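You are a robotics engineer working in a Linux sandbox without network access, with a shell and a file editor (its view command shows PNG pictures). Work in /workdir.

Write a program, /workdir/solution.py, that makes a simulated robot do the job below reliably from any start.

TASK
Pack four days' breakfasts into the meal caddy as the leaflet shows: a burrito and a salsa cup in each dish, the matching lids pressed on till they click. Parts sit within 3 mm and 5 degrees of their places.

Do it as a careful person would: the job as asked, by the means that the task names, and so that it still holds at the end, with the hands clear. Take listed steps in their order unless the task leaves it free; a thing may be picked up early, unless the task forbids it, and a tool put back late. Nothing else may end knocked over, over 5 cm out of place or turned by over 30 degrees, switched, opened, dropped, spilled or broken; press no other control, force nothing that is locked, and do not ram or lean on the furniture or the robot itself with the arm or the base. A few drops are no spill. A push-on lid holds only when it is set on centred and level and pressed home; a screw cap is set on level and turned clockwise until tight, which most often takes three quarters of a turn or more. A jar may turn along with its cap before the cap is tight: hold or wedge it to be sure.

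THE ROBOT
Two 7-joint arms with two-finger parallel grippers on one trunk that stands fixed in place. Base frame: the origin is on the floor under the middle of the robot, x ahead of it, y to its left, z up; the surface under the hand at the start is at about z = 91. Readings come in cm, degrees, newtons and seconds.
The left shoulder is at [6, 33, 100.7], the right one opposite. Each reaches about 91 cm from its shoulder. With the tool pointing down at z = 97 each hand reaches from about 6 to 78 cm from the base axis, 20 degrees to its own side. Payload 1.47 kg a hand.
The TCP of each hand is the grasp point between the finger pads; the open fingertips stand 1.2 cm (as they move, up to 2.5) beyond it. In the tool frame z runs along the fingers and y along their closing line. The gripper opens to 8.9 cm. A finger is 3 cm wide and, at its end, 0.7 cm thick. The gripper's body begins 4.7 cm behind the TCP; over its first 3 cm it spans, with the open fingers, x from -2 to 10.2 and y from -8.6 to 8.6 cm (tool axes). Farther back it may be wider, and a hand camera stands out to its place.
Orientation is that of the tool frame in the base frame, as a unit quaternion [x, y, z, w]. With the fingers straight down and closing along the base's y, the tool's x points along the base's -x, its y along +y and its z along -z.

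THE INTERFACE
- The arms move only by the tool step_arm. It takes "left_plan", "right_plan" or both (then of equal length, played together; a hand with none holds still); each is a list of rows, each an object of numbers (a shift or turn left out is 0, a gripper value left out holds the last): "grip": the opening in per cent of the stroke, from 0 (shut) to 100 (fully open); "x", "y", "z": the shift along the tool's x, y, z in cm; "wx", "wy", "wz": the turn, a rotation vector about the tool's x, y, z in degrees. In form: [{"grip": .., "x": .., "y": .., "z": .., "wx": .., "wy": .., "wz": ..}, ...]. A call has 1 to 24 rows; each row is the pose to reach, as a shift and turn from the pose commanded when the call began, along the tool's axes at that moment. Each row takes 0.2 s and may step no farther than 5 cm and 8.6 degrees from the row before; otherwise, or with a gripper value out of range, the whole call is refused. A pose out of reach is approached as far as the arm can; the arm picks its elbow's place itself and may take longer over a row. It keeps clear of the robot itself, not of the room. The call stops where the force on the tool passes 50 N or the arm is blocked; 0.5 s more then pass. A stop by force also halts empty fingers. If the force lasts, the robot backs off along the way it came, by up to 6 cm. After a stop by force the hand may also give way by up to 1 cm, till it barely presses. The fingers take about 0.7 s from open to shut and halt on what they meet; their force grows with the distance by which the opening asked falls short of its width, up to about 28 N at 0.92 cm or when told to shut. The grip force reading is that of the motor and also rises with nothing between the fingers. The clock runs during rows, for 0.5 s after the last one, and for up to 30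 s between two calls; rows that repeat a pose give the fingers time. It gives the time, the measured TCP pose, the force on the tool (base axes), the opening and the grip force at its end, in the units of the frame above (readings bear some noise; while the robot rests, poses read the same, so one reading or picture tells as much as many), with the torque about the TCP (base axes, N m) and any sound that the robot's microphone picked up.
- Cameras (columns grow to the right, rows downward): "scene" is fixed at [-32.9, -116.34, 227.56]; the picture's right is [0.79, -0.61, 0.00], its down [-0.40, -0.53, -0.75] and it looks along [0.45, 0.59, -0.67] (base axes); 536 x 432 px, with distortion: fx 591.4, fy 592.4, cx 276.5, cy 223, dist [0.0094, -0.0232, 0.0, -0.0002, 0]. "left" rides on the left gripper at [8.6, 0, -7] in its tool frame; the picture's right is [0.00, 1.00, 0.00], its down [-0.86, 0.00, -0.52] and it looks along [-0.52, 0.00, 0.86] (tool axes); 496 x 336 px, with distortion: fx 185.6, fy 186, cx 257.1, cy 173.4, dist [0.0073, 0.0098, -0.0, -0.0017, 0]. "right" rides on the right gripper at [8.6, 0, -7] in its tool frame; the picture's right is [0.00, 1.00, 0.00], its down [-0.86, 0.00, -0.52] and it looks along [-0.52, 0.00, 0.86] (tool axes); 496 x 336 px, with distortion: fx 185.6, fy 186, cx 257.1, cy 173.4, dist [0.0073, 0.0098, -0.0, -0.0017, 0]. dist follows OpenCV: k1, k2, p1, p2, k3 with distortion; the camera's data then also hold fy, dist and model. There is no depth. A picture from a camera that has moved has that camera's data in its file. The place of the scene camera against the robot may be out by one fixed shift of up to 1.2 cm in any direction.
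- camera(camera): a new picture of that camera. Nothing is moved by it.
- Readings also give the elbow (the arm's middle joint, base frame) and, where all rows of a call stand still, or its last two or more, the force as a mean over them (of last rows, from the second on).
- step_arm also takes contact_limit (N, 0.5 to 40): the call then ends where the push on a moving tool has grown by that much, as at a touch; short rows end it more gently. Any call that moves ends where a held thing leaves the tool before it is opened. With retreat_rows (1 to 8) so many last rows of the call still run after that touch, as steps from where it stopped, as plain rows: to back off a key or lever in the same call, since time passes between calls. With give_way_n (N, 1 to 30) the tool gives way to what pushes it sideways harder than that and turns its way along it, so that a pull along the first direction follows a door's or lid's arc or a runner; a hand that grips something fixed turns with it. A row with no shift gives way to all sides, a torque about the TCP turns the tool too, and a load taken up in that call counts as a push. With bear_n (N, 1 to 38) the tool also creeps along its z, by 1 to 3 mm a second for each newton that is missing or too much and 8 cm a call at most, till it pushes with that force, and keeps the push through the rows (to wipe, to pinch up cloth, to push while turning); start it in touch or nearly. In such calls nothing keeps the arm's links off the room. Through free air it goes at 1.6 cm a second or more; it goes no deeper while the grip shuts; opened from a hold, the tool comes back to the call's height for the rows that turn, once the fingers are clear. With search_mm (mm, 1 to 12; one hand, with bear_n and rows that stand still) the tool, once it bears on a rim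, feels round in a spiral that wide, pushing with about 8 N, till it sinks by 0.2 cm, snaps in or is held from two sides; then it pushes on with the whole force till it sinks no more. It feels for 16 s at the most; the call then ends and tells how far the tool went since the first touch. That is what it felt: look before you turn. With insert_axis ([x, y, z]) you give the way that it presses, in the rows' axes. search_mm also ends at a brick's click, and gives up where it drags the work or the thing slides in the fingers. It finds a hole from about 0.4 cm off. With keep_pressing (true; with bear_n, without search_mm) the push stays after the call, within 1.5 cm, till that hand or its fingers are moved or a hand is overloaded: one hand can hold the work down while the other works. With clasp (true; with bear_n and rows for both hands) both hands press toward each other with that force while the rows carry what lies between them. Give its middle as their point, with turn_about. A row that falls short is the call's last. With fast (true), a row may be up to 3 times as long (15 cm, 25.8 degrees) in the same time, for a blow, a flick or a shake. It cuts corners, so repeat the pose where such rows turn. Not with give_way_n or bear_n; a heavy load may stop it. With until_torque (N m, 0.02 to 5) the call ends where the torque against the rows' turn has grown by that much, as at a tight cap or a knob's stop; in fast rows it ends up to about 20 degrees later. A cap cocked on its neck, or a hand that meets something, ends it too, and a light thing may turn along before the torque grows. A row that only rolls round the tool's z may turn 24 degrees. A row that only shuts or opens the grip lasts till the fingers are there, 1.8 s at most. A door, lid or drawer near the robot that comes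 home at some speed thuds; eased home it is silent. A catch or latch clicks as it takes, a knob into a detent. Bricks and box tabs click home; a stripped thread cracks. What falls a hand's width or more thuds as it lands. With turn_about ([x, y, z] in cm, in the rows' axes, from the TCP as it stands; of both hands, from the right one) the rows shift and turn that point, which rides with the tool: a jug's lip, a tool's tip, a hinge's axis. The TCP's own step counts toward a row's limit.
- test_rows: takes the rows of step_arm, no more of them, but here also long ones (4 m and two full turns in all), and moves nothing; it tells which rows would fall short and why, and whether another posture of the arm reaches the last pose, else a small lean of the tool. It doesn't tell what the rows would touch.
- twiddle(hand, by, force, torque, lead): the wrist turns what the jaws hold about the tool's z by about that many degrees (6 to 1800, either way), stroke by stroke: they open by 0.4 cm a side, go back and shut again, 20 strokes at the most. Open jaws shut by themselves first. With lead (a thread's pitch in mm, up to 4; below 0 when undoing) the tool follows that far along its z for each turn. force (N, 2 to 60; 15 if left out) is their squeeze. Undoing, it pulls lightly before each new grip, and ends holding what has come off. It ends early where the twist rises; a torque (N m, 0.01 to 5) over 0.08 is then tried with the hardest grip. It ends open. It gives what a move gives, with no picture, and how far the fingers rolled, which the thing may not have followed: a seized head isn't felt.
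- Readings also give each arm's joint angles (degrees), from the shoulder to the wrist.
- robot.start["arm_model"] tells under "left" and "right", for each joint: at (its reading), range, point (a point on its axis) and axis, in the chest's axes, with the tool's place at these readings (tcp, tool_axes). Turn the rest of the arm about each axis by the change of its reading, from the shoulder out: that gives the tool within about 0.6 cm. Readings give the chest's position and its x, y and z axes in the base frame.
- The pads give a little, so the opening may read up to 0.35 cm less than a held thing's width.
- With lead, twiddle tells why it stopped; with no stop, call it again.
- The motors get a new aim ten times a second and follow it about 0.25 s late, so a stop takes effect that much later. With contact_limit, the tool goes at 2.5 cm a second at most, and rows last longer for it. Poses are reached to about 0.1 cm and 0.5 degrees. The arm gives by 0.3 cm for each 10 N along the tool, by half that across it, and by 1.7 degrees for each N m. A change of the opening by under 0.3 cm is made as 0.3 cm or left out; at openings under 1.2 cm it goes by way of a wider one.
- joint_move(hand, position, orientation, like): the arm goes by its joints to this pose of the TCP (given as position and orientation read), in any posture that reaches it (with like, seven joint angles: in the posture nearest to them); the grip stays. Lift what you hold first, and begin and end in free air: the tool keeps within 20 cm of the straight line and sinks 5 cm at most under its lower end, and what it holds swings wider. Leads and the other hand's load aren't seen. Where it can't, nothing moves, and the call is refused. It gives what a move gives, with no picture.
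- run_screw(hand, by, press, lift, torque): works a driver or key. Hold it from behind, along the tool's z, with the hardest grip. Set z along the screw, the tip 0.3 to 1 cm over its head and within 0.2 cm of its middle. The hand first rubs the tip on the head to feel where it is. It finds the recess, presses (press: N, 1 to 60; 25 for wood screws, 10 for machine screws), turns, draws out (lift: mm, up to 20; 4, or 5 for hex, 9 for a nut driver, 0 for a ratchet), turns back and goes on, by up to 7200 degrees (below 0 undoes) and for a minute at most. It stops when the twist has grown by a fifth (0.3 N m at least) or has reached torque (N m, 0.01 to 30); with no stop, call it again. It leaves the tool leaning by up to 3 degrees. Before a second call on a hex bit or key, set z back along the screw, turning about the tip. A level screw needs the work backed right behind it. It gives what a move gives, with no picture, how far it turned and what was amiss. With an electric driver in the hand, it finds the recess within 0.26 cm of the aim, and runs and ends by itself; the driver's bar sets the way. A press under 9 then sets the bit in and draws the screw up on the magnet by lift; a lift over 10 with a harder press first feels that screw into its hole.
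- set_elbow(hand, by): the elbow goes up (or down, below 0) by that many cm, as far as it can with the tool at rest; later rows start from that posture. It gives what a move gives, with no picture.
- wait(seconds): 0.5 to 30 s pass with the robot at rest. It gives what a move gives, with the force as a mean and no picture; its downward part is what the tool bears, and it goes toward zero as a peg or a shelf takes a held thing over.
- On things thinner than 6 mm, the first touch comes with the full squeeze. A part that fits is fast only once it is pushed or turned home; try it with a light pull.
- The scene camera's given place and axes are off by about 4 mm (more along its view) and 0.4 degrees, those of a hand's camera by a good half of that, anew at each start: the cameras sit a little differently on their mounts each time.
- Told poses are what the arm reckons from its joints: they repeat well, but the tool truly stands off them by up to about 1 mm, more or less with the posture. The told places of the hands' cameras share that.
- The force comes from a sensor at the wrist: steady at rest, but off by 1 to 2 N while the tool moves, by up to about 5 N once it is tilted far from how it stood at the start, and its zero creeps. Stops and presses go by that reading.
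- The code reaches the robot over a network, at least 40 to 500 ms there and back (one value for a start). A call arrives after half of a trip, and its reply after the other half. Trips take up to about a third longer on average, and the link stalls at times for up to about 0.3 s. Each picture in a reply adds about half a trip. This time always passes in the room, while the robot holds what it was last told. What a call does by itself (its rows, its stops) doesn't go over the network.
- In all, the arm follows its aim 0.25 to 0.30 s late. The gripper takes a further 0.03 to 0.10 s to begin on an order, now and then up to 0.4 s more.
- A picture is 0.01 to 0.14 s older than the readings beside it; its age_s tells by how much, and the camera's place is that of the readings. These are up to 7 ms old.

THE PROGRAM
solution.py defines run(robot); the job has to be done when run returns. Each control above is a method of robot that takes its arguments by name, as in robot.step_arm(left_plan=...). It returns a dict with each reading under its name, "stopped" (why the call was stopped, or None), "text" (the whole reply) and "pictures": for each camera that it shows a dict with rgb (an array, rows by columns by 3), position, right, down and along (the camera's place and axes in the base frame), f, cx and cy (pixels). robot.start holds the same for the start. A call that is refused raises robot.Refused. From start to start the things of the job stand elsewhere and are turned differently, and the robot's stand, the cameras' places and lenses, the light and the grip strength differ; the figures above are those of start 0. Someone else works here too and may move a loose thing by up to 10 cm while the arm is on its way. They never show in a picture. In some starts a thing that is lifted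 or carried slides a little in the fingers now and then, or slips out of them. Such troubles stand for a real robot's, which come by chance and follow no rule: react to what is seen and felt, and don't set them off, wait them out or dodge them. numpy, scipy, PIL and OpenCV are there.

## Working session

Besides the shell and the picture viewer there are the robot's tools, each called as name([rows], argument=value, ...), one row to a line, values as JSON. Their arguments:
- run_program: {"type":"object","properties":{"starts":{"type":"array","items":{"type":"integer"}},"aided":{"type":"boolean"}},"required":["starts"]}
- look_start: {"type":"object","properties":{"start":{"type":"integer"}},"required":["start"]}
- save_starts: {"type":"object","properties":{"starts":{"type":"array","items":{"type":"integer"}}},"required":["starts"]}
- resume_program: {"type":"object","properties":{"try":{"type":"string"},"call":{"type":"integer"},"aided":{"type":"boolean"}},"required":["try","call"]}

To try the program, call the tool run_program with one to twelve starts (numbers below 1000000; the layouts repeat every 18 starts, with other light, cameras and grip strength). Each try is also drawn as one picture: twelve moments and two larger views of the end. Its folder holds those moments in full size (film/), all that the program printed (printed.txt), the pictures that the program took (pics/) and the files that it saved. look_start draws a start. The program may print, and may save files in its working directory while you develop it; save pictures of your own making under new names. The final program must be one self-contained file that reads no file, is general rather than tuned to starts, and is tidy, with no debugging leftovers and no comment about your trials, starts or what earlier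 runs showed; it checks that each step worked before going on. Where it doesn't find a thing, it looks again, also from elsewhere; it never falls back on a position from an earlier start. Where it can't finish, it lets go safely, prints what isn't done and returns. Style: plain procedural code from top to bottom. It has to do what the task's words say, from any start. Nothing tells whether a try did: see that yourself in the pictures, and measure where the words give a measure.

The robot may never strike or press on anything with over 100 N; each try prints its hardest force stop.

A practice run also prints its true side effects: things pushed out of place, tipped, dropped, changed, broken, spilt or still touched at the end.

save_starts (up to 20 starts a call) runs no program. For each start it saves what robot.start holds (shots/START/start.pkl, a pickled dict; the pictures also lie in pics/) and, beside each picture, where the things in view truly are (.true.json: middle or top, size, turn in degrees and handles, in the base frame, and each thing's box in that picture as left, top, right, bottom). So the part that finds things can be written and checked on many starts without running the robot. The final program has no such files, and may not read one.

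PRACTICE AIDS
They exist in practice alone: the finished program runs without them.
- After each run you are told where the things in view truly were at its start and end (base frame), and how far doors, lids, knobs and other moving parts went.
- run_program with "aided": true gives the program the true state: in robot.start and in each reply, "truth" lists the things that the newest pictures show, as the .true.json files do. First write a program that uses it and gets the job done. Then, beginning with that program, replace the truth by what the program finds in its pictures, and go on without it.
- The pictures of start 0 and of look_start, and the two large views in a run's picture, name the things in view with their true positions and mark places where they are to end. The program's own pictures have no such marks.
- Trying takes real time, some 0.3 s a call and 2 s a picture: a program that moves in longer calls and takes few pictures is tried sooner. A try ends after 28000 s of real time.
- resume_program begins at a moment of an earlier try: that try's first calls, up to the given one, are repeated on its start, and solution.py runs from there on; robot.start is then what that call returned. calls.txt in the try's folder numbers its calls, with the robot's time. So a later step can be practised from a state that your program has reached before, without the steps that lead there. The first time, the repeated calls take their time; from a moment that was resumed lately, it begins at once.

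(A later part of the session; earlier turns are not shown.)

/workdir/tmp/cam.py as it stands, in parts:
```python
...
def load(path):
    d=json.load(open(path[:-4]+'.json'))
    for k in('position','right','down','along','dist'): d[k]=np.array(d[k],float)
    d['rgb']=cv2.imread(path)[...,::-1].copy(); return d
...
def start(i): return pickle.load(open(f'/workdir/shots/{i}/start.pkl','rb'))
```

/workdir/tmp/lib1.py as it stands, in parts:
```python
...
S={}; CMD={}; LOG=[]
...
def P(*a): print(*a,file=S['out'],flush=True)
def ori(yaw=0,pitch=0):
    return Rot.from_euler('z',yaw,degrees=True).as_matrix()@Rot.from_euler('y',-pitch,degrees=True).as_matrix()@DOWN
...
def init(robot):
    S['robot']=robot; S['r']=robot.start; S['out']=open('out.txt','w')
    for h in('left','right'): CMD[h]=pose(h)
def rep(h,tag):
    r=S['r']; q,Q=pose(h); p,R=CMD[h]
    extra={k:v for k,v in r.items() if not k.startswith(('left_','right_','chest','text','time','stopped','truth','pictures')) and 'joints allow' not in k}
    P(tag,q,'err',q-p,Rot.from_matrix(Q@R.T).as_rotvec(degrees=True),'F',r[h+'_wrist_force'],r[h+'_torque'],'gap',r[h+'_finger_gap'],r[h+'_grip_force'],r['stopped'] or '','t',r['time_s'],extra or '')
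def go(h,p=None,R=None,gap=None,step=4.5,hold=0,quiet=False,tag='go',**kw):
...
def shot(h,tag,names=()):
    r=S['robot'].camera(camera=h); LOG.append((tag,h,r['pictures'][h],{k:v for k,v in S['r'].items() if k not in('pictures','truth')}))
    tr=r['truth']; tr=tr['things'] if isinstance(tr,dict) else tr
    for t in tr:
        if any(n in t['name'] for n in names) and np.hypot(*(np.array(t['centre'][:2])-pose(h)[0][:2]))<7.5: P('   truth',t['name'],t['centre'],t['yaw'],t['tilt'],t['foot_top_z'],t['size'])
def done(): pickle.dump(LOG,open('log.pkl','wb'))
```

View /workdir/runs/007_start13/film.png

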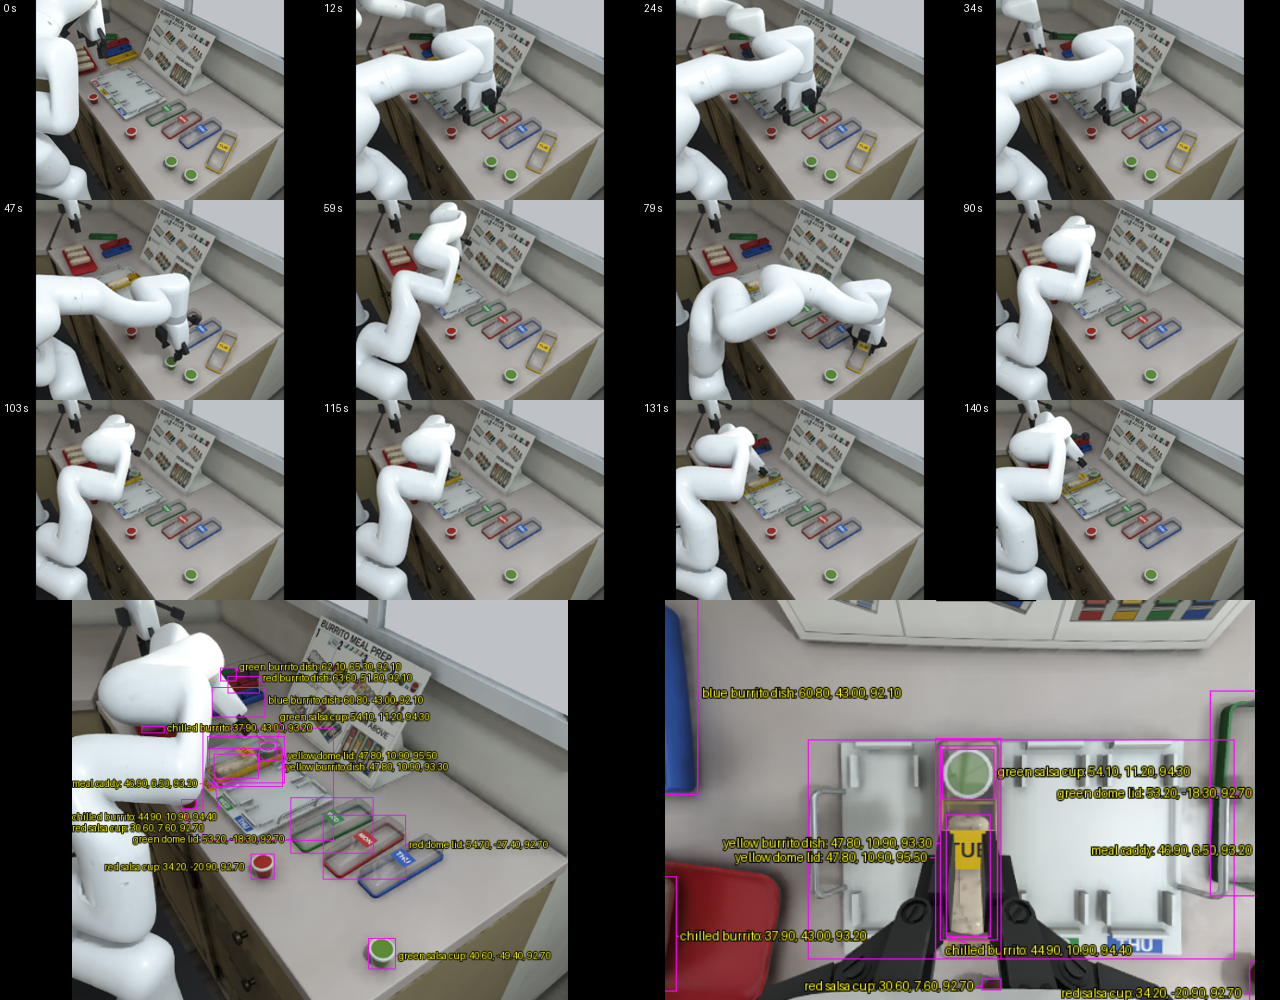

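```bash
cd /workdir
python3 -c "
import pickle,numpy as np
np.set_printoptions(suppress=True,precision=2,linewidth=200)
s=pickle.load(open('shots/0/start.pkl','rb'))
print(s.keys())
for h in('left','right'):
    m=s['arm_model'][h]
    for k,v in m.items():
        if k=='joints':
            for j in v: print(j)
        else: print(k,v)
for i in range(18):
    s=pickle.load(open(f'shots/{i}/start.pkl','rb'))
    print(i,s['left_position'],s['left_joint angles'],s['right_position'],s['right_joint angles'])
for tag,h,p,r in pickle.load(open('runs/006_start13/log.pkl','rb')): print(tag,h,r[h+'_position'],r[h+'_joint angles'],r[h+'_elbow'])
for tag,h,p,r in pickle.load(open('runs/005_start13/log.pkl','rb')): print(tag,h,r[h+'_position'],r[h+'_orientation'],r[h+'_joint angles'],r[h+'_elbow'])
"
```

```text
dict_keys(['stopped', 'text', 'time_s', 'left_position', 'left_orientation', 'left_wrist_force', 'left_torque', 'left_finger_gap', 'left_grip_force', 'left_joint angles', 'left_elbow', 'right_position', 'right_orientation', 'right_wrist_force', 'right_torque', 'right_finger_gap', 'right_grip_force', 'right_joint angles', 'right_elbow', 'chest position', 'chest axes', 'pictures', 'arm_model'])
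at [57.69, -26.36, -19.97, 100.06, -9.0, 104.77, -142.5]
range [[-175.0, 175.0], [-116.0, 118.0], [-175.0, 175.0], [-3.0, 181.0], [-175.0, 175.0], [-95.0, 178.0], [-175.0, 175.0]]
point [[6.0, 33.0, 0.0], [6.0, 33.0, 0.0], [-0.95, 44.0, 26.25], [2.93, 41.22, 28.44], [28.45, 23.27, 44.56], [28.45, 23.27, 44.56], [34.48, 18.66, 34.85]]
axis [[0.0, 0.0, -1.0], [0.8452, 0.5345, 0.0], [0.2373, -0.3753, -0.896], [0.6308, 0.761, -0.1517], [-0.7689, 0.5866, -0.2544], [0.6067, 0.795, -0.0004], [0.0007, 0.0, 1.0]]
slides [False, False, False, False, False, False, False]
tcp [34.47, 18.66, 19.87]
tool_axes [[-1.0, -0.0026, 0.0007], [-0.0026, 1.0, 0.0], [-0.0007, 0.0, -1.0]]
at [54.02, -16.57, -15.62, 99.69, -4.47, 96.3, -141.42]
range [[-175.0, 175.0], [-116.0, 118.0], [-175.0, 175.0], [-3.0, 181.0], [-175.0, 175.0], [-95.0, 178.0], [-175.0, 175.0]]
point [[6.0, -33.0, 0.0], [6.0, -33.0, 0.0], [1.09, -39.76, 28.08], [5.08, -36.67, 29.53], [31.43, -16.46, 40.95], [31.43, -16.46, 40.95], [37.37, -11.73, 31.25]]
axis [[0.0, 0.0, 1.0], [-0.8092, 0.5875, 0.0], [-0.1675, -0.2308, 0.9585], [-0.6277, 0.7747, 0.0768], [0.7776, 0.6192, 0.1093], [-0.6229, 0.7823, -0.0006], [0.0001, -0.0007, -1.0]]
slides [False, False, False, False, False, False, False]
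tcp [37.38, -11.74, 16.27]
tool_axes [[-1.0, 0.0009, -0.0001], [0.0009, 1.0, -0.0007], [0.0001, -0.0007, -1.0]]
0 [34.49, 18.66, 120.57] [57.7, -26.4, -20.0, 100.1, -9.0, 104.8, -142.5] [37.36, -11.75, 116.98] [54.0, -16.6, -15.6, 99.7, -4.5, 96.3, -141.4]
1 [36.15, 15.1, 120.24] [52.4, -19.7, -15.7, 96.6, -5.4, 102.3, -143.4] [34.04, -19.35, 118.87] [67.0, -31.3, -25.3, 105.0, -13.2, 103.5, -138.1]
2 [37.27, 11.95, 120.38] [48.1, -14.0, -11.2, 91.7, -2.8, 102.0, -143.4] [31.07, -64.25, 114.94] [-20.8, -14.5, -25.1, 100.4, -6.1, 92.8, 134.5]
3 [38.56, 6.61, 122.11] [36.5, -3.8, 2.3, 78.5, 0.2, 105.3, -141.2] [54.96, -33.03, 109.6] [108.2, -36.8, -80.0, 90.5, -36.3, 95.5, -153.3]
4 [32.48, 21.89, 121.06] [51.9, -31.3, -16.9, 102.8, -9.1, 107.1, -145.4] [38.5, -7.21, 116.9] [36.9, -9.0, 1.4, 93.3, 0.1, 95.8, -141.7]
5 [37.22, 12.12, 116.38] [54.2, -17.7, -16.0, 101.6, -4.8, 95.4, -141.5] [32.81, -21.46, 122.21] [71.1, -33.0, -26.6, 98.8, -15.1, 110.7, -137.1]
6 [45.83, 6.38, 119.49] [17.8, 6.8, 18.0, 71.0, -2.2, 102.5, -144.8] [34.54, -18.54, 124.38] [78.2, -26.1, -31.7, 89.5, -14.2, 112.4, -136.3]
7 [35.32, 16.94, 121.27] [47.3, -21.5, -12.8, 96.4, -4.9, 104.5, -145.9] [36.44, -14.44, 120.03] [65.5, -20.0, -24.7, 95.7, -8.5, 102.6, -139.6]
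8 [35.38, 16.87, 121.31] [47.9, -21.3, -13.2, 96.1, -5.0, 104.6, -145.7] [32.71, -33.02, 121.25] [56.5, -40.9, -27.5, 103.4, -19.2, 113.1, -152.5]
9 [33.65, 20.0, 122.37] [68.7, -29.5, -25.8, 97.0, -13.2, 109.3, -138.7] [45.78, -6.18, 120.33] [27.2, 7.6, 7.9, 68.1, -1.1, 104.2, -145.2]
10 [31.38, 6.41, 125.38] [39.8, -10.2, 5.2, 78.9, 1.0, 111.2, -134.7] [54.96, -33.03, 109.59] [106.8, -32.0, -82.7, 91.0, -31.8, 93.0, -156.4]
11 [33.83, 19.73, 125.18] [72.6, -26.2, -28.3, 88.9, -13.3, 113.9, -138.5] [36.27, -14.78, 125.52] [65.9, -14.6, -26.0, 81.1, -6.9, 112.0, -142.0]
12 [35.53, 16.55, 115.65] [62.2, -27.0, -22.9, 108.7, -10.2, 96.4, -139.6] [37.9, -9.79, 121.52] [40.2, -9.3, -3.5, 85.4, -0.6, 103.9, -143.4]
13 [35.62, 16.48, 117.49] [64.6, -26.0, -24.3, 104.5, -10.5, 99.3, -139.1] [30.87, -8.47, 125.66] [41.7, -13.1, 2.2, 81.3, 0.6, 111.9, -135.9]
14 [34.79, 17.87, 120.56] [50.0, -24.1, -14.9, 99.4, -6.2, 103.9, -145.2] [37.55, -11.07, 117.02] [50.7, -15.3, -12.7, 98.8, -3.4, 96.1, -141.9]
15 [37.96, 9.43, 119.0] [42.1, -11.0, -4.8, 91.6, -0.9, 99.4, -142.7] [32.7, -33.0, 118.99] [67.9, -48.3, -31.0, 108.3, -24.8, 113.5, -144.3]
16 [35.99, 15.44, 117.38] [49.0, -22.1, -13.5, 103.7, -5.1, 97.9, -144.2] [36.32, -14.58, 124.72] [66.2, -15.5, -25.9, 83.4, -7.2, 110.4, -141.4]
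17 [36.64, 13.91, 119.17] [61.8, -19.5, -22.1, 97.3, -7.3, 100.8, -140.4] [33.99, -19.43, 120.22] [70.0, -30.9, -26.8, 101.7, -13.9, 105.9, -137.3]
pre dish left [59.54, 33.97, 100.02] [36.5, 15.6, -42.9, 96.5, 11.1, 72.7, -8.0] [17.41, 29.0, 127.9]
held dish left [59.52, 33.93, 100.0] [35.7, 14.7, -41.5, 97.2, 10.2, 71.8, -7.5] [17.22, 29.3, 128.0]
over slot left [47.66, 10.86, 97.28] [53.5, 0.3, -25.6, 115.7, 0.2, 64.1, 29.7] [10.68, 30.39, 129.98]
dish placed left [47.62, 10.92, 101.19] [52.7, -1.4, -24.5, 110.9, -0.6, 70.2, 30.2] [10.19, 31.12, 130.1]
pre burrito left [36.89, 35.85, 100.36] [38.2, -41.2, -33.9, 139.8, -21.9, 77.1, 8.7] [-4.8, 45.21, 125.59]
held burrito left [36.92, 35.78, 101.42] [38.2, -41.0, -33.0, 138.2, -21.5, 78.8, 8.7] [-4.7, 45.11, 125.69]
burrito over left [44.91, 10.81, 99.17] [51.3, -5.3, -20.9, 118.3, -2.0, 66.7, 32.9] [8.79, 32.5, 130.32]
burrito low left [44.94, 10.76, 96.79] [50.9, -4.1, -20.7, 121.1, -1.6, 62.8, 32.6] [9.21, 31.99, 130.3]
burrito placed left [44.92, 10.85, 102.21] [50.4, -6.3, -19.8, 114.4, -2.2, 71.5, 33.1] [8.41, 32.8, 130.38]
pre cup right [38.48, -41.45, 101.1] [-8.2, -27.6, -5.4, 135.6, -2.5, 72.1, -12.2] [-2.9, -32.21, 129.1]
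held cup right [38.53, -41.39, 102.05] [-8.0, -27.8, -5.3, 134.2, -2.5, 73.7, -12.2] [-3.0, -32.21, 129.1]
cup over right [54.12, 11.03, 100.1] [30.0, 41.8, 24.0, 54.2, -15.9, 86.7, 47.5] [24.89, -19.59, 119.3]
cup placed right [47.75, 10.78, 102.27] [28.8, 28.8, 25.5, 71.5, -12.3, 82.4, 51.4] [20.9, -22.19, 124.11]
pre lid right [58.02, -47.31, 102.22] [-15.7, 12.2, 0.2, 92.7, 0.2, 75.2, -39.3] [16.91, -36.0, 128.2]
held lid right [57.94, -47.39, 101.18] [-15.5, 12.0, 0.0, 94.6, 0.0, 73.3, -39.1] [16.79, -36.0, 128.29]
lid over right [47.73, 10.83, 100.29] [27.8, 28.6, 26.2, 75.3, -12.6, 78.9, 51.7] [21.0, -22.5, 124.21]
lid low right [47.69, 10.86, 98.42] [27.6, 28.8, 26.0, 78.1, -12.7, 76.0, 51.9] [21.1, -22.52, 124.1]
lid touch right [47.69, 10.83, 97.69] [27.4, 28.8, 25.9, 79.4, -12.7, 74.7, 51.9] [21.1, -22.61, 124.1]
lid pressed right [47.82, 10.9, 96.76] [27.4, 28.9, 25.6, 80.8, -13.0, 72.7, 52.3] [21.21, -22.61, 124.11]
lid placed right [47.65, 10.86, 102.57] [28.8, 28.9, 25.6, 71.0, -12.0, 82.9, 51.4] [20.89, -22.19, 124.09]
start left [35.62, 16.48, 117.49] [-0.001, 1.0, 0.0, 0.0] [64.6, -26.0, -24.3, 104.5, -10.5, 99.3, -139.1] [4.3, 41.69, 129.1]
start right [30.87, -8.47, 125.66] [0.001, 1.0, 0.0, -0.001] [41.7, -13.1, 2.2, 81.3, 0.6, 111.9, -135.9] [4.69, -33.9, 130.4]
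s right [42.01, -45.04, 116.01] [0.964, 0.0, 0.267, -0.002] [-41.6, -40.8, 10.3, 130.1, 25.3, 65.0, -37.9] [-4.79, -22.2, 126.3]
s left [41.99, 45.02, 116.03] [0.964, 0.0, 0.267, 0.0] [-41.5, -41.0, 10.3, 130.2, 25.1, 64.9, -37.8] [-4.8, 22.1, 126.2]
[55, 12, 116](180, -31) left [55.08, 11.98, 116.0] [0.964, 0.002, 0.266, -0.001] [-53.0, -30.2, 63.3, 106.2, 22.9, 57.9, 7.5] [2.1, 19.99, 127.22]
[42, 6, 104](182, -31) left [41.9, 6.07, 103.91] [0.963, 0.016, 0.27, -0.005] [-28.8, -51.5, 60.1, 134.4, 35.3, 50.6, 15.4] [-10.5, 18.8, 120.99]
[38, 16, 96](182, -31) left [37.99, 16.01, 96.01] [0.963, 0.015, 0.269, -0.004] [-15.4, -58.1, 53.1, 159.4, 42.8, 40.6, 5.3] [-15.28, 22.79, 118.79]
[38, -3, 96](182, -31) left [38.06, -3.08, 95.98] [0.964, 0.018, 0.266, -0.005] [-31.8, -54.0, 78.8, 131.4, 41.3, 46.0, 27.5] [-10.9, 16.5, 118.71]
[54, -3, 97](182, -31) left [54.08, -2.94, 97.01] [0.964, 0.017, 0.265, -0.004] [-68.1, -46.8, 96.0, 110.3, 40.2, 42.2, 18.0] [2.69, 10.89, 120.4]
[48, 2, 98](182, 0) left [47.93, 1.98, 98.02] [1.0, 0.017, 0.002, -0.001] [-77.5, -33.6, 97.9, 101.5, 34.2, 75.9, 14.5] [7.51, 15.48, 124.7]
[42, 4, 98](92, 0) left [42.01, 4.03, 97.99] [0.718, -0.696, 0.002, 0.002] [-42.1, -10.0, 77.1, 116.9, 11.0, 65.6, -58.0] [6.49, 26.61, 129.79]
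[56, 34, 99](180, -31) left [55.95, 34.03, 99.04] [0.964, 0.003, 0.265, -0.002] [-58.5, -22.2, 55.9, 136.9, 38.3, 29.2, -28.7] [5.4, 23.59, 128.9]
[60, 34, 99](180, 0) left [60.0, 34.03, 98.94] [1.0, -0.001, 0.003, 0.0] [-55.4, 24.7, 65.6, 96.9, -23.5, 73.4, 14.9] [18.0, 42.01, 126.4]
[60, 34, 99](90, 0) left [60.01, 33.94, 99.11] [0.707, -0.707, 0.0, 0.0] [-61.7, 37.7, 80.9, 94.9, -37.7, 80.6, -66.0] [19.4, 46.9, 123.39]
[38, 33, 100](90, 0) left [37.99, 32.96, 100.07] [0.708, -0.706, 0.001, -0.002] [-115.2, 51.7, 132.8, 137.4, -35.5, 84.5, -55.0] [0.58, 53.5, 121.58]
[34, 36, 100](172, -31) left [33.98, 36.06, 100.0] [0.962, -0.069, 0.264, 0.018] [-152.7, 81.0, 147.5, 166.9, -39.1, 62.1, 13.8] [-17.79, 48.49, 109.69]
[39, 36, 100](172, 0) left [38.99, 36.01, 100.0] [0.998, -0.071, -0.002, 0.003] [-132.8, 39.9, 138.4, 136.6, -25.5, 77.0, 11.0] [-2.19, 47.0, 125.71]
[45, 40, 104](270, 0) left [45.05, 40.05, 104.08] [0.706, 0.708, 0.002, 0.001] [-145.7, 21.1, 142.2, 121.0, -13.3, 76.2, 91.8] [2.3, 39.39, 129.5]
[42, 45, 116](180, -31) left [42.02, 44.99, 115.92] [0.964, -0.002, 0.266, -0.002] [-135.9, 60.3, 143.5, 128.7, -40.5, 73.9, 15.4] [-8.6, 51.52, 118.91]
g left [42.02, 44.95, 115.96] [0.964, -0.002, 0.266, -0.003] [-135.9, 60.3, 143.6, 128.6, -40.5, 73.9, 15.6] [-8.59, 51.5, 118.91]
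g left [41.98, 44.94, 116.08] [0.964, 0.001, 0.267, 0.0] [-135.9, 60.3, 143.6, 128.4, -40.3, 74.0, 15.8] [-8.6, 51.5, 118.88]
[55, -12, 116](-180, -31) right [55.1, -12.03, 116.0] [0.964, -0.002, 0.266, 0.0] [-53.0, -29.9, 63.3, 106.0, 22.6, 58.1, 7.6] [2.19, -20.1, 127.3]
[50, -22, 100](-180, -31) right [50.01, -22.0, 100.02] [0.963, 0.002, 0.27, 0.001] [-36.2, -35.3, 50.9, 144.2, 35.5, 32.2, -9.6] [-3.12, -21.3, 126.51]
[54, -19, 100](-180, 0) right [53.95, -18.97, 99.88] [1.0, -0.001, 0.001, 0.0] [-53.6, 16.4, 77.5, 105.7, -17.0, 71.3, 29.1] [15.7, -37.5, 128.49]
[54, -22, 101](-90, 0) right [54.16, -22.07, 101.02] [0.709, 0.705, 0.0, -0.001] [-62.2, 35.3, 93.9, 103.7, -35.5, 81.1, -50.8] [18.4, -45.3, 124.8]
[35, -21, 99](-90, 0) right [34.93, -21.13, 99.1] [0.707, 0.708, 0.002, -0.001] [-95.4, 52.0, 133.6, 139.9, -35.0, 82.8, -33.6] [7.79, -54.1, 121.59]
[32, -21, 97.5](-180, -31) right [32.05, -21.02, 97.47] [0.964, 0.003, 0.266, 0.001] [-124.3, 66.0, 163.3, 168.4, -43.5, 60.2, 62.5] [-6.7, -54.27, 117.21]
[40, -4, 100](-180, -31) right [40.02, -3.97, 99.94] [0.964, 0.0, 0.266, 0.001] [-100.3, 21.1, 152.3, 137.2, -45.6, 50.6, 78.5] [7.3, -39.48, 129.7]
[52, -30, 101](-270, 0) right [51.96, -30.02, 101.02] [0.707, -0.707, 0.001, -0.002] [-113.5, 6.9, 119.9, 113.5, -6.3, 69.9, 98.7] [9.82, -35.6, 130.1]
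[50, -28, 104](-140, 0) right [50.0, -28.04, 104.01] [0.94, 0.342, -0.002, -0.001] [-97.6, 20.4, 114.1, 111.7, -18.9, 77.8, -17.9] [9.72, -41.7, 128.89]
[50, -28, 100](-20, 0) right [50.0, -27.91, 100.08] [0.174, 0.985, 0.001, 0.002] [-78.7, 47.3, 108.5, 115.1, -44.4, 85.5, -118.2] [14.89, -52.0, 121.81]
[62, -6, 108](0, 45) right [62.02, -6.04, 107.86] [0.0, 0.925, -0.003, 0.38] [-44.9, 28.2, 90.1, 107.5, -73.9, 54.2, -105.9] [19.51, -39.01, 126.49]
[66, -6, 105](0, 40) right [66.02, -5.99, 104.97] [-0.002, 0.939, 0.001, 0.343] [-33.2, 35.3, 79.2, 99.1, -74.0, 56.1, -110.8] [23.69, -38.39, 124.02]
```

```bash
cd /workdir && cp solution.py tmp/exp007.py && cat tmp/lib1.py > solution.py && cat >> solution.py <<'E'
def run(robot):
    init(robot); TR=[]
    for h in('left','right'): LOG.append(('start',h,robot.start['pictures'][h],{k:v for k,v in S['r'].items() if k not in('pictures','truth')}))
    for h,s in(('left',1),('right',-1)):
        p=np.array([53,17*s,116.]); R=ori(180,-31)
        S['r']=robot.joint_move(hand=h,position=list(p),orientation=list(Rot.from_matrix(R).as_quat()),like=[20,-10,0,100,0,60,20]); CMD[h]=(p,R); rep(h,'jm'); P(S['r'][h+'_joint angles'])
        shot(h,'in')
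        go(h,[48,50*s,116.]); P(S['r'][h+'_joint angles']); shot(h,'out')
    pickle.dump(robot.start['truth'],open('truth.pkl','wb'))
    done()
E
```

```text
(no output)
```

run_program(starts=[18,20,21,22,26,28], aided=true)

```text
start 18: the program ran to its end; ended at 16 s after 8 calls; force stops 0; side effects: none; picture: runs/008_start18/film.png
truly, at the start (base frame, cm): meal caddy middle [43.2, 4.0, 93.2], turned -88.0 degrees; red burrito dish middle [58.7, 44.3, 92.1], turned -89.0 degrees; yellow burrito dish middle [57.8, 29.1, 92.1], turned -95.0 degrees; green burrito dish middle [66.4, 56.6, 92.1], turned 90.0 degrees; blue burrito dish middle [58.0, 37.2, 92.1], turned -90.0 degrees; chilled burrito middle [37.3, 56.6, 93.2], turned 6.0 degrees; chilled burrito middle [37.7, 49.3, 93.2], turned 2.0 degrees; chilled burrito middle [38.2, 42.0, 93.2], turned 5.0 degrees; chilled burrito middle [38.7, 34.7, 93.2], turned 3.0 degrees; red salsa cup middle [33.3, -28.4, 92.7], turned -171.0 degrees; green salsa cup middle [32.9, -36.9, 92.7], turned -164.0 degrees; red salsa cup middle [37.9, -52.3, 92.7], turned 163.0 degrees; green salsa cup middle [39.9, -20.0, 92.7], turned 151.0 degrees; red dome lid middle [49.9, -31.9, 92.7], turned -84.0 degrees; yellow dome lid middle [59.1, -51.2, 92.7], turned -89.0 degrees; green dome lid middle [62.3, -22.9, 92.7], turned -91.0 degrees
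truly, at the end (base frame, cm): meal caddy middle [43.2, 4.0, 93.2], turned -88.0 degrees; red burrito dish middle [58.7, 44.3, 92.1], turned -89.0 degrees; yellow burrito dish middle [57.8, 29.1, 92.1], turned -95.0 degrees; green burrito dish middle [66.4, 56.6, 92.1], turned 90.0 degrees; blue burrito dish middle [58.0, 37.2, 92.1], turned -90.0 degrees; chilled burrito middle [37.3, 56.6, 93.2], turned 6.0 degrees; chilled burrito middle [37.7, 49.3, 93.2], turned 2.0 degrees; chilled burrito middle [38.2, 42.0, 93.2], turned 5.0 degrees; chilled burrito middle [38.7, 34.7, 93.2], turned 3.0 degrees; red salsa cup middle [33.3, -28.4, 92.7], turned -171.0 degrees; green salsa cup middle [32.9, -36.9, 92.7], turned -164.0 degrees; red salsa cup middle [37.9, -52.3, 92.7], turned 163.0 degrees; green salsa cup middle [39.9, -20.0, 92.7], turned 151.0 degrees; red dome lid middle [49.9, -31.9, 92.7], turned -84.0 degrees; yellow dome lid middle [59.1, -51.2, 92.7], turned -89.0 degrees; green dome lid middle [62.3, -22.9, 92.7], turned -91.0 degrees

start 20: the program ran to its end; ended at 13 s after 8 calls; force stops 0; side effects: none; picture: runs/008_start20/film.png
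truly, at the start (base frame, cm): meal caddy middle [61.2, -7.2, 93.2], turned -80.0 degrees; red burrito dish middle [70.8, 51.7, 92.1], turned -99.0 degrees; yellow burrito dish middle [66.1, 20.3, 92.1], turned -90.0 degrees; green burrito dish middle [76.4, 39.5, 92.1], turned 77.0 degrees; blue burrito dish middle [70.8, 29.3, 92.1], turned -96.0 degrees; chilled burrito middle [45.7, 46.0, 93.2], turned 2.0 degrees; chilled burrito middle [45.8, 38.7, 93.2], turned -2.0 degrees; chilled burrito middle [45.8, 31.4, 93.2], turned 1.0 degrees; chilled burrito middle [45.8, 24.1, 93.2], turned -1.0 degrees; red salsa cup middle [52.6, -34.4, 92.7], turned 23.0 degrees; green salsa cup middle [42.6, -36.2, 92.7], turned -57.0 degrees; red salsa cup middle [51.5, -44.1, 92.7], turned -177.0 degrees; green salsa cup middle [40.3, -55.1, 92.7], turned -32.0 degrees; red dome lid middle [67.2, -41.5, 92.7], turned -93.0 degrees; yellow dome lid middle [57.1, -63.2, 92.7], turned -97.0 degrees; green dome lid middle [68.3, -33.3, 92.7], turned -89.0 degrees
truly, at the end (base frame, cm): meal caddy middle [61.2, -7.2, 93.2], turned -80.0 degrees; red burrito dish middle [70.8, 51.7, 92.1], turned -99.0 degrees; yellow burrito dish middle [66.1, 20.3, 92.1], turned -90.0 degrees; green burrito dish middle [76.4, 39.5, 92.1], turned 77.0 degrees; blue burrito dish middle [70.8, 29.3, 92.1], turned -96.0 degrees; chilled burrito middle [45.7, 46.0, 93.2], turned 2.0 degrees; chilled burrito middle [45.8, 38.7, 93.2], turned -2.0 degrees; chilled burrito middle [45.8, 31.4, 93.2], turned 1.0 degrees; chilled burrito middle [45.8, 24.1, 93.2], turned -1.0 degrees; red salsa cup middle [52.6, -34.4, 92.7], turned 23.0 degrees; green salsa cup middle [42.6, -36.2, 92.7], turned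 -57.0 degrees; red salsa cup middle [51.5, -44.1, 92.7], turned -177.0 degrees; green salsa cup middle [40.3, -55.1, 92.7], turned -32.0 degrees; red dome lid middle [67.2, -41.5, 92.7], turned -93.0 degrees; yellow dome lid middle [57.1, -63.2, 92.7], turned -97.0 degrees; green dome lid middle [68.3, -33.3, 92.7], turned -89.0 degrees

start 21: the program ran to its end; ended at 14 s after 8 calls; force stops 0; side effects: none; picture: runs/008_start21/film.png
truly, at the start (base frame, cm): meal caddy middle [47.4, -7.4, 93.2], turned -84.0 degrees; red burrito dish middle [66.2, 38.6, 92.1], turned 86.0 degrees; yellow burrito dish middle [62.1, 19.3, 92.1], turned -94.0 degrees; green burrito dish middle [57.1, 50.1, 92.1], turned 78.0 degrees; blue burrito dish middle [56.1, 29.1, 92.1], turned -86.0 degrees; chilled burrito middle [37.6, 42.1, 93.2], turned 0.0 degrees; chilled burrito middle [37.3, 34.8, 93.2], turned -4.0 degrees; chilled burrito middle [37.0, 27.5, 93.2], turned -1.0 degrees; chilled burrito middle [36.7, 20.2, 93.2], turned -3.0 degrees; red salsa cup middle [38.0, -32.8, 92.7], turned -43.0 degrees; green salsa cup middle [36.9, -47.5, 92.7], turned -94.0 degrees; red salsa cup middle [29.2, -8.8, 92.7], turned 97.0 degrees; green salsa cup middle [37.4, -55.5, 92.7], turned -35.0 degrees; red dome lid middle [56.3, -41.2, 92.7], turned -87.0 degrees; yellow dome lid middle [57.3, -63.5, 92.7], turned 96.0 degrees; green dome lid middle [57.5, -32.5, 92.7], turned -90.0 degrees
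truly, at the end (base frame, cm): meal caddy middle [47.4, -7.4, 93.2], turned -84.0 degrees; red burrito dish middle [66.2, 38.6, 92.1], turned 86.0 degrees; yellow burrito dish middle [62.1, 19.3, 92.1], turned -94.0 degrees; green burrito dish middle [57.1, 50.1, 92.1], turned 78.0 degrees; blue burrito dish middle [56.1, 29.1, 92.1], turned -86.0 degrees; chilled burrito middle [37.6, 42.1, 93.2], turned 0.0 degrees; chilled burrito middle [37.3, 34.8, 93.2], turned -4.0 degrees; chilled burrito middle [37.0, 27.5, 93.2], turned -1.0 degrees; chilled burrito middle [36.7, 20.2, 93.2], turned -3.0 degrees; red salsa cup middle [38.0, -32.8, 92.7], turned -43.0 degrees; green salsa cup middle [36.9, -47.5, 92.7], turned -94.0 degrees; red salsa cup middle [29.2, -8.8, 92.7], turned 97.0 degrees; green salsa cup middle [37.4, -55.5, 92.7], turned -35.0 degrees; red dome lid middle [56.3, -41.2, 92.7], turned -87.0 degrees; yellow dome lid middle [57.3, -63.5, 92.7], turned 96.0 degrees; green dome lid middle [57.5, -32.5, 92.7], turned -90.0 degrees

start 22: the program ran to its end; ended at 13 s after 8 calls; force stops 0; side effects: none; picture: runs/008_start22/film.png
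truly, at the start (base frame, cm): meal caddy middle [54.5, 9.7, 93.2], turned -175.0 degrees; red burrito dish middle [67.2, 50.3, 92.1], turned -88.0 degrees; yellow burrito dish middle [65.3, 29.6, 92.1], turned -98.0 degrees; green burrito dish middle [66.1, 64.0, 92.1], turned 60.0 degrees; blue burrito dish middle [67.7, 40.9, 92.1], turned -94.0 degrees; chilled burrito middle [46.8, 54.8, 93.2], turned 0.0 degrees; chilled burrito middle [46.6, 47.5, 93.2], turned -4.0 degrees; chilled burrito middle [46.4, 40.2, 93.2], turned -1.0 degrees; chilled burrito middle [46.2, 32.9, 93.2], turned -3.0 degrees; red salsa cup middle [49.7, -22.1, 92.7], turned 177.0 degrees; green salsa cup middle [45.6, -29.0, 92.7], turned -56.0 degrees; red salsa cup middle [45.9, -51.2, 92.7], turned -104.0 degrees; green salsa cup middle [53.5, -31.0, 92.7], turned -80.0 degrees; red dome lid middle [73.4, -26.3, 92.7], turned -95.0 degrees; yellow dome lid middle [61.5, -45.5, 92.7], turned -103.0 degrees; green dome lid middle [64.5, -15.7, 92.7], turned -88.0 degrees
truly, at the end (base frame, cm): meal caddy middle [54.5, 9.7, 93.2], turned -175.0 degrees; red burrito dish middle [67.2, 50.3, 92.1], turned -88.0 degrees; yellow burrito dish middle [65.3, 29.6, 92.1], turned -98.0 degrees; green burrito dish middle [66.1, 64.0, 92.1], turned 60.0 degrees; blue burrito dish middle [67.7, 40.9, 92.1], turned -94.0 degrees; chilled burrito middle [46.8, 54.8, 93.2], turned 0.0 degrees; chilled burrito middle [46.6, 47.5, 93.2], turned -4.0 degrees; chilled burrito middle [46.4, 40.2, 93.2], turned -1.0 degrees; chilled burrito middle [46.2, 32.9, 93.2], turned -3.0 degrees; red salsa cup middle [49.7, -22.1, 92.7], turned 177.0 degrees; green salsa cup middle [45.6, -29.0, 92.7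], turned -56.0 degrees; red salsa cup middle [45.9, -51.2, 92.7], turned -104.0 degrees; green salsa cup middle [53.5, -31.0, 92.7], turned -80.0 degrees; red dome lid middle [73.4, -26.3, 92.7], turned -95.0 degrees; yellow dome lid middle [61.5, -45.5, 92.7], turned -103.0 degrees; green dome lid middle [64.5, -15.7, 92.7], turned -88.0 degrees

start 26: the program ran to its end; ended at 15 s after 8 calls; force stops 0; side effects: none; picture: runs/008_start26/film.png
truly, at the start (base frame, cm): meal caddy middle [46.5, 7.0, 93.2], turned -90.0 degrees; red burrito dish middle [60.0, 50.1, 92.1], turned -95.0 degrees; yellow burrito dish middle [63.4, 24.8, 92.1], turned 3.0 degrees; green burrito dish middle [63.8, 65.9, 92.1], turned 2.0 degrees; blue burrito dish middle [59.8, 40.4, 92.1], turned -95.0 degrees; chilled burrito middle [38.6, 54.8, 93.2], turned -3.0 degrees; chilled burrito middle [38.0, 47.5, 93.2], turned -7.0 degrees; chilled burrito middle [37.4, 40.2, 93.2], turned -4.0 degrees; chilled burrito middle [36.9, 33.1, 93.2], turned -7.0 degrees; red salsa cup middle [38.9, -43.3, 92.7], turned -156.0 degrees; green salsa cup middle [37.9, -19.9, 92.7], turned -87.0 degrees; red salsa cup middle [32.7, -35.1, 92.7], turned 50.0 degrees; green salsa cup middle [33.9, -27.0, 92.7], turned 81.0 degrees; red dome lid middle [56.3, -26.9, 92.7], turned -88.0 degrees; yellow dome lid middle [65.6, -43.7, 92.7], turned -90.0 degrees; green dome lid middle [68.9, -17.4, 92.7], turned 95.0 degrees
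truly, at the end (base frame, cm): meal caddy middle [46.5, 7.0, 93.2], turned -90.0 degrees; red burrito dish middle [60.0, 50.1, 92.1], turned -95.0 degrees; yellow burrito dish middle [63.4, 24.8, 92.1], turned 3.0 degrees; green burrito dish middle [63.8, 65.9, 92.1], turned 2.0 degrees; blue burrito dish middle [59.8, 40.4, 92.1], turned -95.0 degrees; chilled burrito middle [38.6, 54.8, 93.2], turned -3.0 degrees; chilled burrito middle [38.0, 47.5, 93.2], turned -7.0 degrees; chilled burrito middle [37.4, 40.2, 93.2], turned -4.0 degrees; chilled burrito middle [36.9, 33.1, 93.2], turned -7.0 degrees; red salsa cup middle [38.9, -43.3, 92.7], turned -156.0 degrees; green salsa cup middle [37.9, -19.9, 92.7], turned -87.0 degrees; red salsa cup middle [32.7, -35.1, 92.7], turned 50.0 degrees; green salsa cup middle [33.9, -27.0, 92.7], turned 81.0 degrees; red dome lid middle [56.3, -26.9, 92.7], turned -88.0 degrees; yellow dome lid middle [65.6, -43.7, 92.7], turned -90.0 degrees; green dome lid middle [68.9, -17.4, 92.7], turned 95.0 degrees

start 28: the program ran to its end; ended at 17 s after 8 calls; force stops 0; side effects: none; picture: runs/008_start28/film.png
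truly, at the start (base frame, cm): meal caddy middle [46.3, -5.4, 93.2], turned 2.0 degrees; red burrito dish middle [61.3, 34.7, 92.1], turned -90.0 degrees; yellow burrito dish middle [54.0, 12.9, 92.1], turned -92.0 degrees; green burrito dish middle [59.1, 52.9, 92.1], turned -145.0 degrees; blue burrito dish middle [65.8, 24.6, 92.1], turned -90.0 degrees; chilled burrito middle [38.2, 45.8, 93.2], turned 2.0 degrees; chilled burrito middle [38.3, 38.5, 93.2], turned -2.0 degrees; chilled burrito middle [38.3, 31.2, 93.2], turned 1.0 degrees; chilled burrito middle [38.3, 23.9, 93.2], turned -1.0 degrees; red salsa cup middle [38.1, -65.5, 92.7], turned -60.0 degrees; green salsa cup middle [40.9, -49.6, 92.7], turned 116.0 degrees; red salsa cup middle [33.4, -42.2, 92.7], turned -29.0 degrees; green salsa cup middle [42.7, -24.2, 92.7], turned 0.0 degrees; red dome lid middle [57.9, -41.0, 92.7], turned -90.0 degrees; yellow dome lid middle [53.4, -61.5, 92.7], turned -76.0 degrees; green dome lid middle [56.1, -30.8, 92.7], turned -94.0 degrees
truly, at the end (base frame, cm): meal caddy middle [46.3, -5.4, 93.2], turned 2.0 degrees; red burrito dish middle [61.3, 34.7, 92.1], turned -90.0 degrees; yellow burrito dish middle [54.0, 12.9, 92.1], turned -92.0 degrees; green burrito dish middle [59.1, 52.9, 92.1], turned -145.0 degrees; blue burrito dish middle [65.8, 24.6, 92.1], turned -90.0 degrees; chilled burrito middle [38.2, 45.8, 93.2], turned 2.0 degrees; chilled burrito middle [38.3, 38.5, 93.2], turned -2.0 degrees; chilled burrito middle [38.3, 31.2, 93.2], turned 1.0 degrees; chilled burrito middle [38.3, 23.9, 93.2], turned -1.0 degrees; red salsa cup middle [38.1, -65.5, 92.7], turned -60.0 degrees; green salsa cup middle [40.9, -49.6, 92.7], turned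 116.0 degrees; red salsa cup middle [33.4, -42.2, 92.7], turned -29.0 degrees; green salsa cup middle [42.7, -24.2, 92.7], turned 0.0 degrees; red dome lid middle [57.9, -41.0, 92.7], turned -90.0 degrees; yellow dome lid middle [53.4, -61.5, 92.7], turned -76.0 degrees; green dome lid middle [56.1, -30.8, 92.7], turned -94.0 degrees
```

```bash
cd /workdir; ls -lt --time-style=full-iso runs | head; cat runs/*start2[01]/out.txt
```

```text
total 48
drwxr-xr-x 4 agent agent 4096 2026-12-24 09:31:15.875819321 +0000 008_start26
drwxr-xr-x 4 agent agent 4096 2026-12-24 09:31:15.091819288 +0000 008_start28
drwxr-xr-x 4 agent agent 4096 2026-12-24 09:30:44.371817992 +0000 008_start21
drwxr-xr-x 4 agent agent 4096 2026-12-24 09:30:40.519817830 +0000 008_start22
drwxr-xr-x 4 agent agent 4096 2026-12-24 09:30:39.727817796 +0000 008_start18
drwxr-xr-x 4 agent agent 4096 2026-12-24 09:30:38.803817758 +0000 008_start20
drwxr-xr-x 4 agent agent 4096 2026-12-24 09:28:20.815811937 +0000 007_start13
drwxr-xr-x 4 agent agent 4096 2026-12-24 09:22:30.847797176 +0000 006_start13
drwxr-xr-x 4 agent agent 4096 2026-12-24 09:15:32.527779532 +0000 005_start13
jm [ 52.99  16.97 116.01] err [-0.01 -0.03  0.01] [-0.03 -0.1   0.11] F [-0.2, -0.3, 0.3] [0.04, 0.0, 0.02] gap 8.89 0.1  t 4.1 
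[24.0, -17.5, -0.5, 114.6, -14.8, 54.9, 29.1]
go [ 47.99  49.98 116.03] err [-0.01 -0.02  0.03] [-0.05 -0.21 -0.25] F [0.1, -0.6, 0.3] [0.08, 0.01, 0.05] gap 8.89 0.0  t 6.3 
[18.2, -32.8, -34.3, 121.1, -11.0, 56.6, -13.0]
jm [ 52.99 -17.02 116.02] err [-0.01 -0.02  0.02] [ 0.17  0.04 -0.19] F [-0.3, 0.2, 0.3] [-0.02, -0.02, -0.02] gap 8.89 0.0  t 10.4 
[25.0, -17.6, -1.4, 114.5, -15.0, 55.1, 29.4]
go [ 48.   -50.03 115.95] err [ 0.   -0.03 -0.05] [0.22 0.04 0.06] F [-0.6, 0.6, 0.3] [-0.08, -0.05, -0.06] gap 8.89 0.0  t 12.6 
[17.6, -32.4, -34.0, 121.0, -10.4, 56.6, -13.4]
jm [ 52.98  16.98 115.94] err [-0.02 -0.02 -0.06] [-0.03  0.04  0.11] F [0.3, -0.5, -0.2] [0.07, 0.02, 0.04] gap 8.88 0.1  t 4.1 
[22.5, -17.5, 0.8, 114.7, -14.1, 54.8, 28.7]
go [ 48.    49.99 116.01] err [ 0.   -0.01  0.01] [-0.22  0.04 -0.06] F [0.4, -0.6, 0.2] [0.08, 0.06, 0.04] gap 8.88 0.0  t 6.7 
[17.4, -32.3, -33.8, 120.9, -10.1, 56.7, -13.6]
jm [ 52.96 -16.94 115.92] err [-0.04  0.06 -0.08] [ 0.06  0.04 -0.22] F [-0.6, -0.9, 0.5] [0.11, -0.02, 0.07] gap 8.88 0.0  t 11.4 
[23.7, -17.5, -0.2, 114.7, -14.7, 54.9, 29.1]
go [ 48.03 -49.94 116.  ] err [0.03 0.06 0.  ] [-0.06  0.15  0.22] F [0.2, -0.6, 0.6] [0.08, 0.05, 0.05] gap 8.88 0.2  t 14.0 
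[18.1, -32.5, -34.2, 120.8, -10.9, 56.8, -13.1]
```

```bash
cd /workdir
python3 -c "
import pickle,numpy as np,cv2
rows=[]
for s in (20,22,26,28):
    L=pickle.load(open(f'runs/008_start{s}/log.pkl','rb'))
    rows.append(np.hstack([L[i][2]['rgb'] for i in (3,2,4,5)]))
cv2.imwrite('tmp/a.png',np.vstack(rows)[...,::-1])
"
```

```text
(no output)
```

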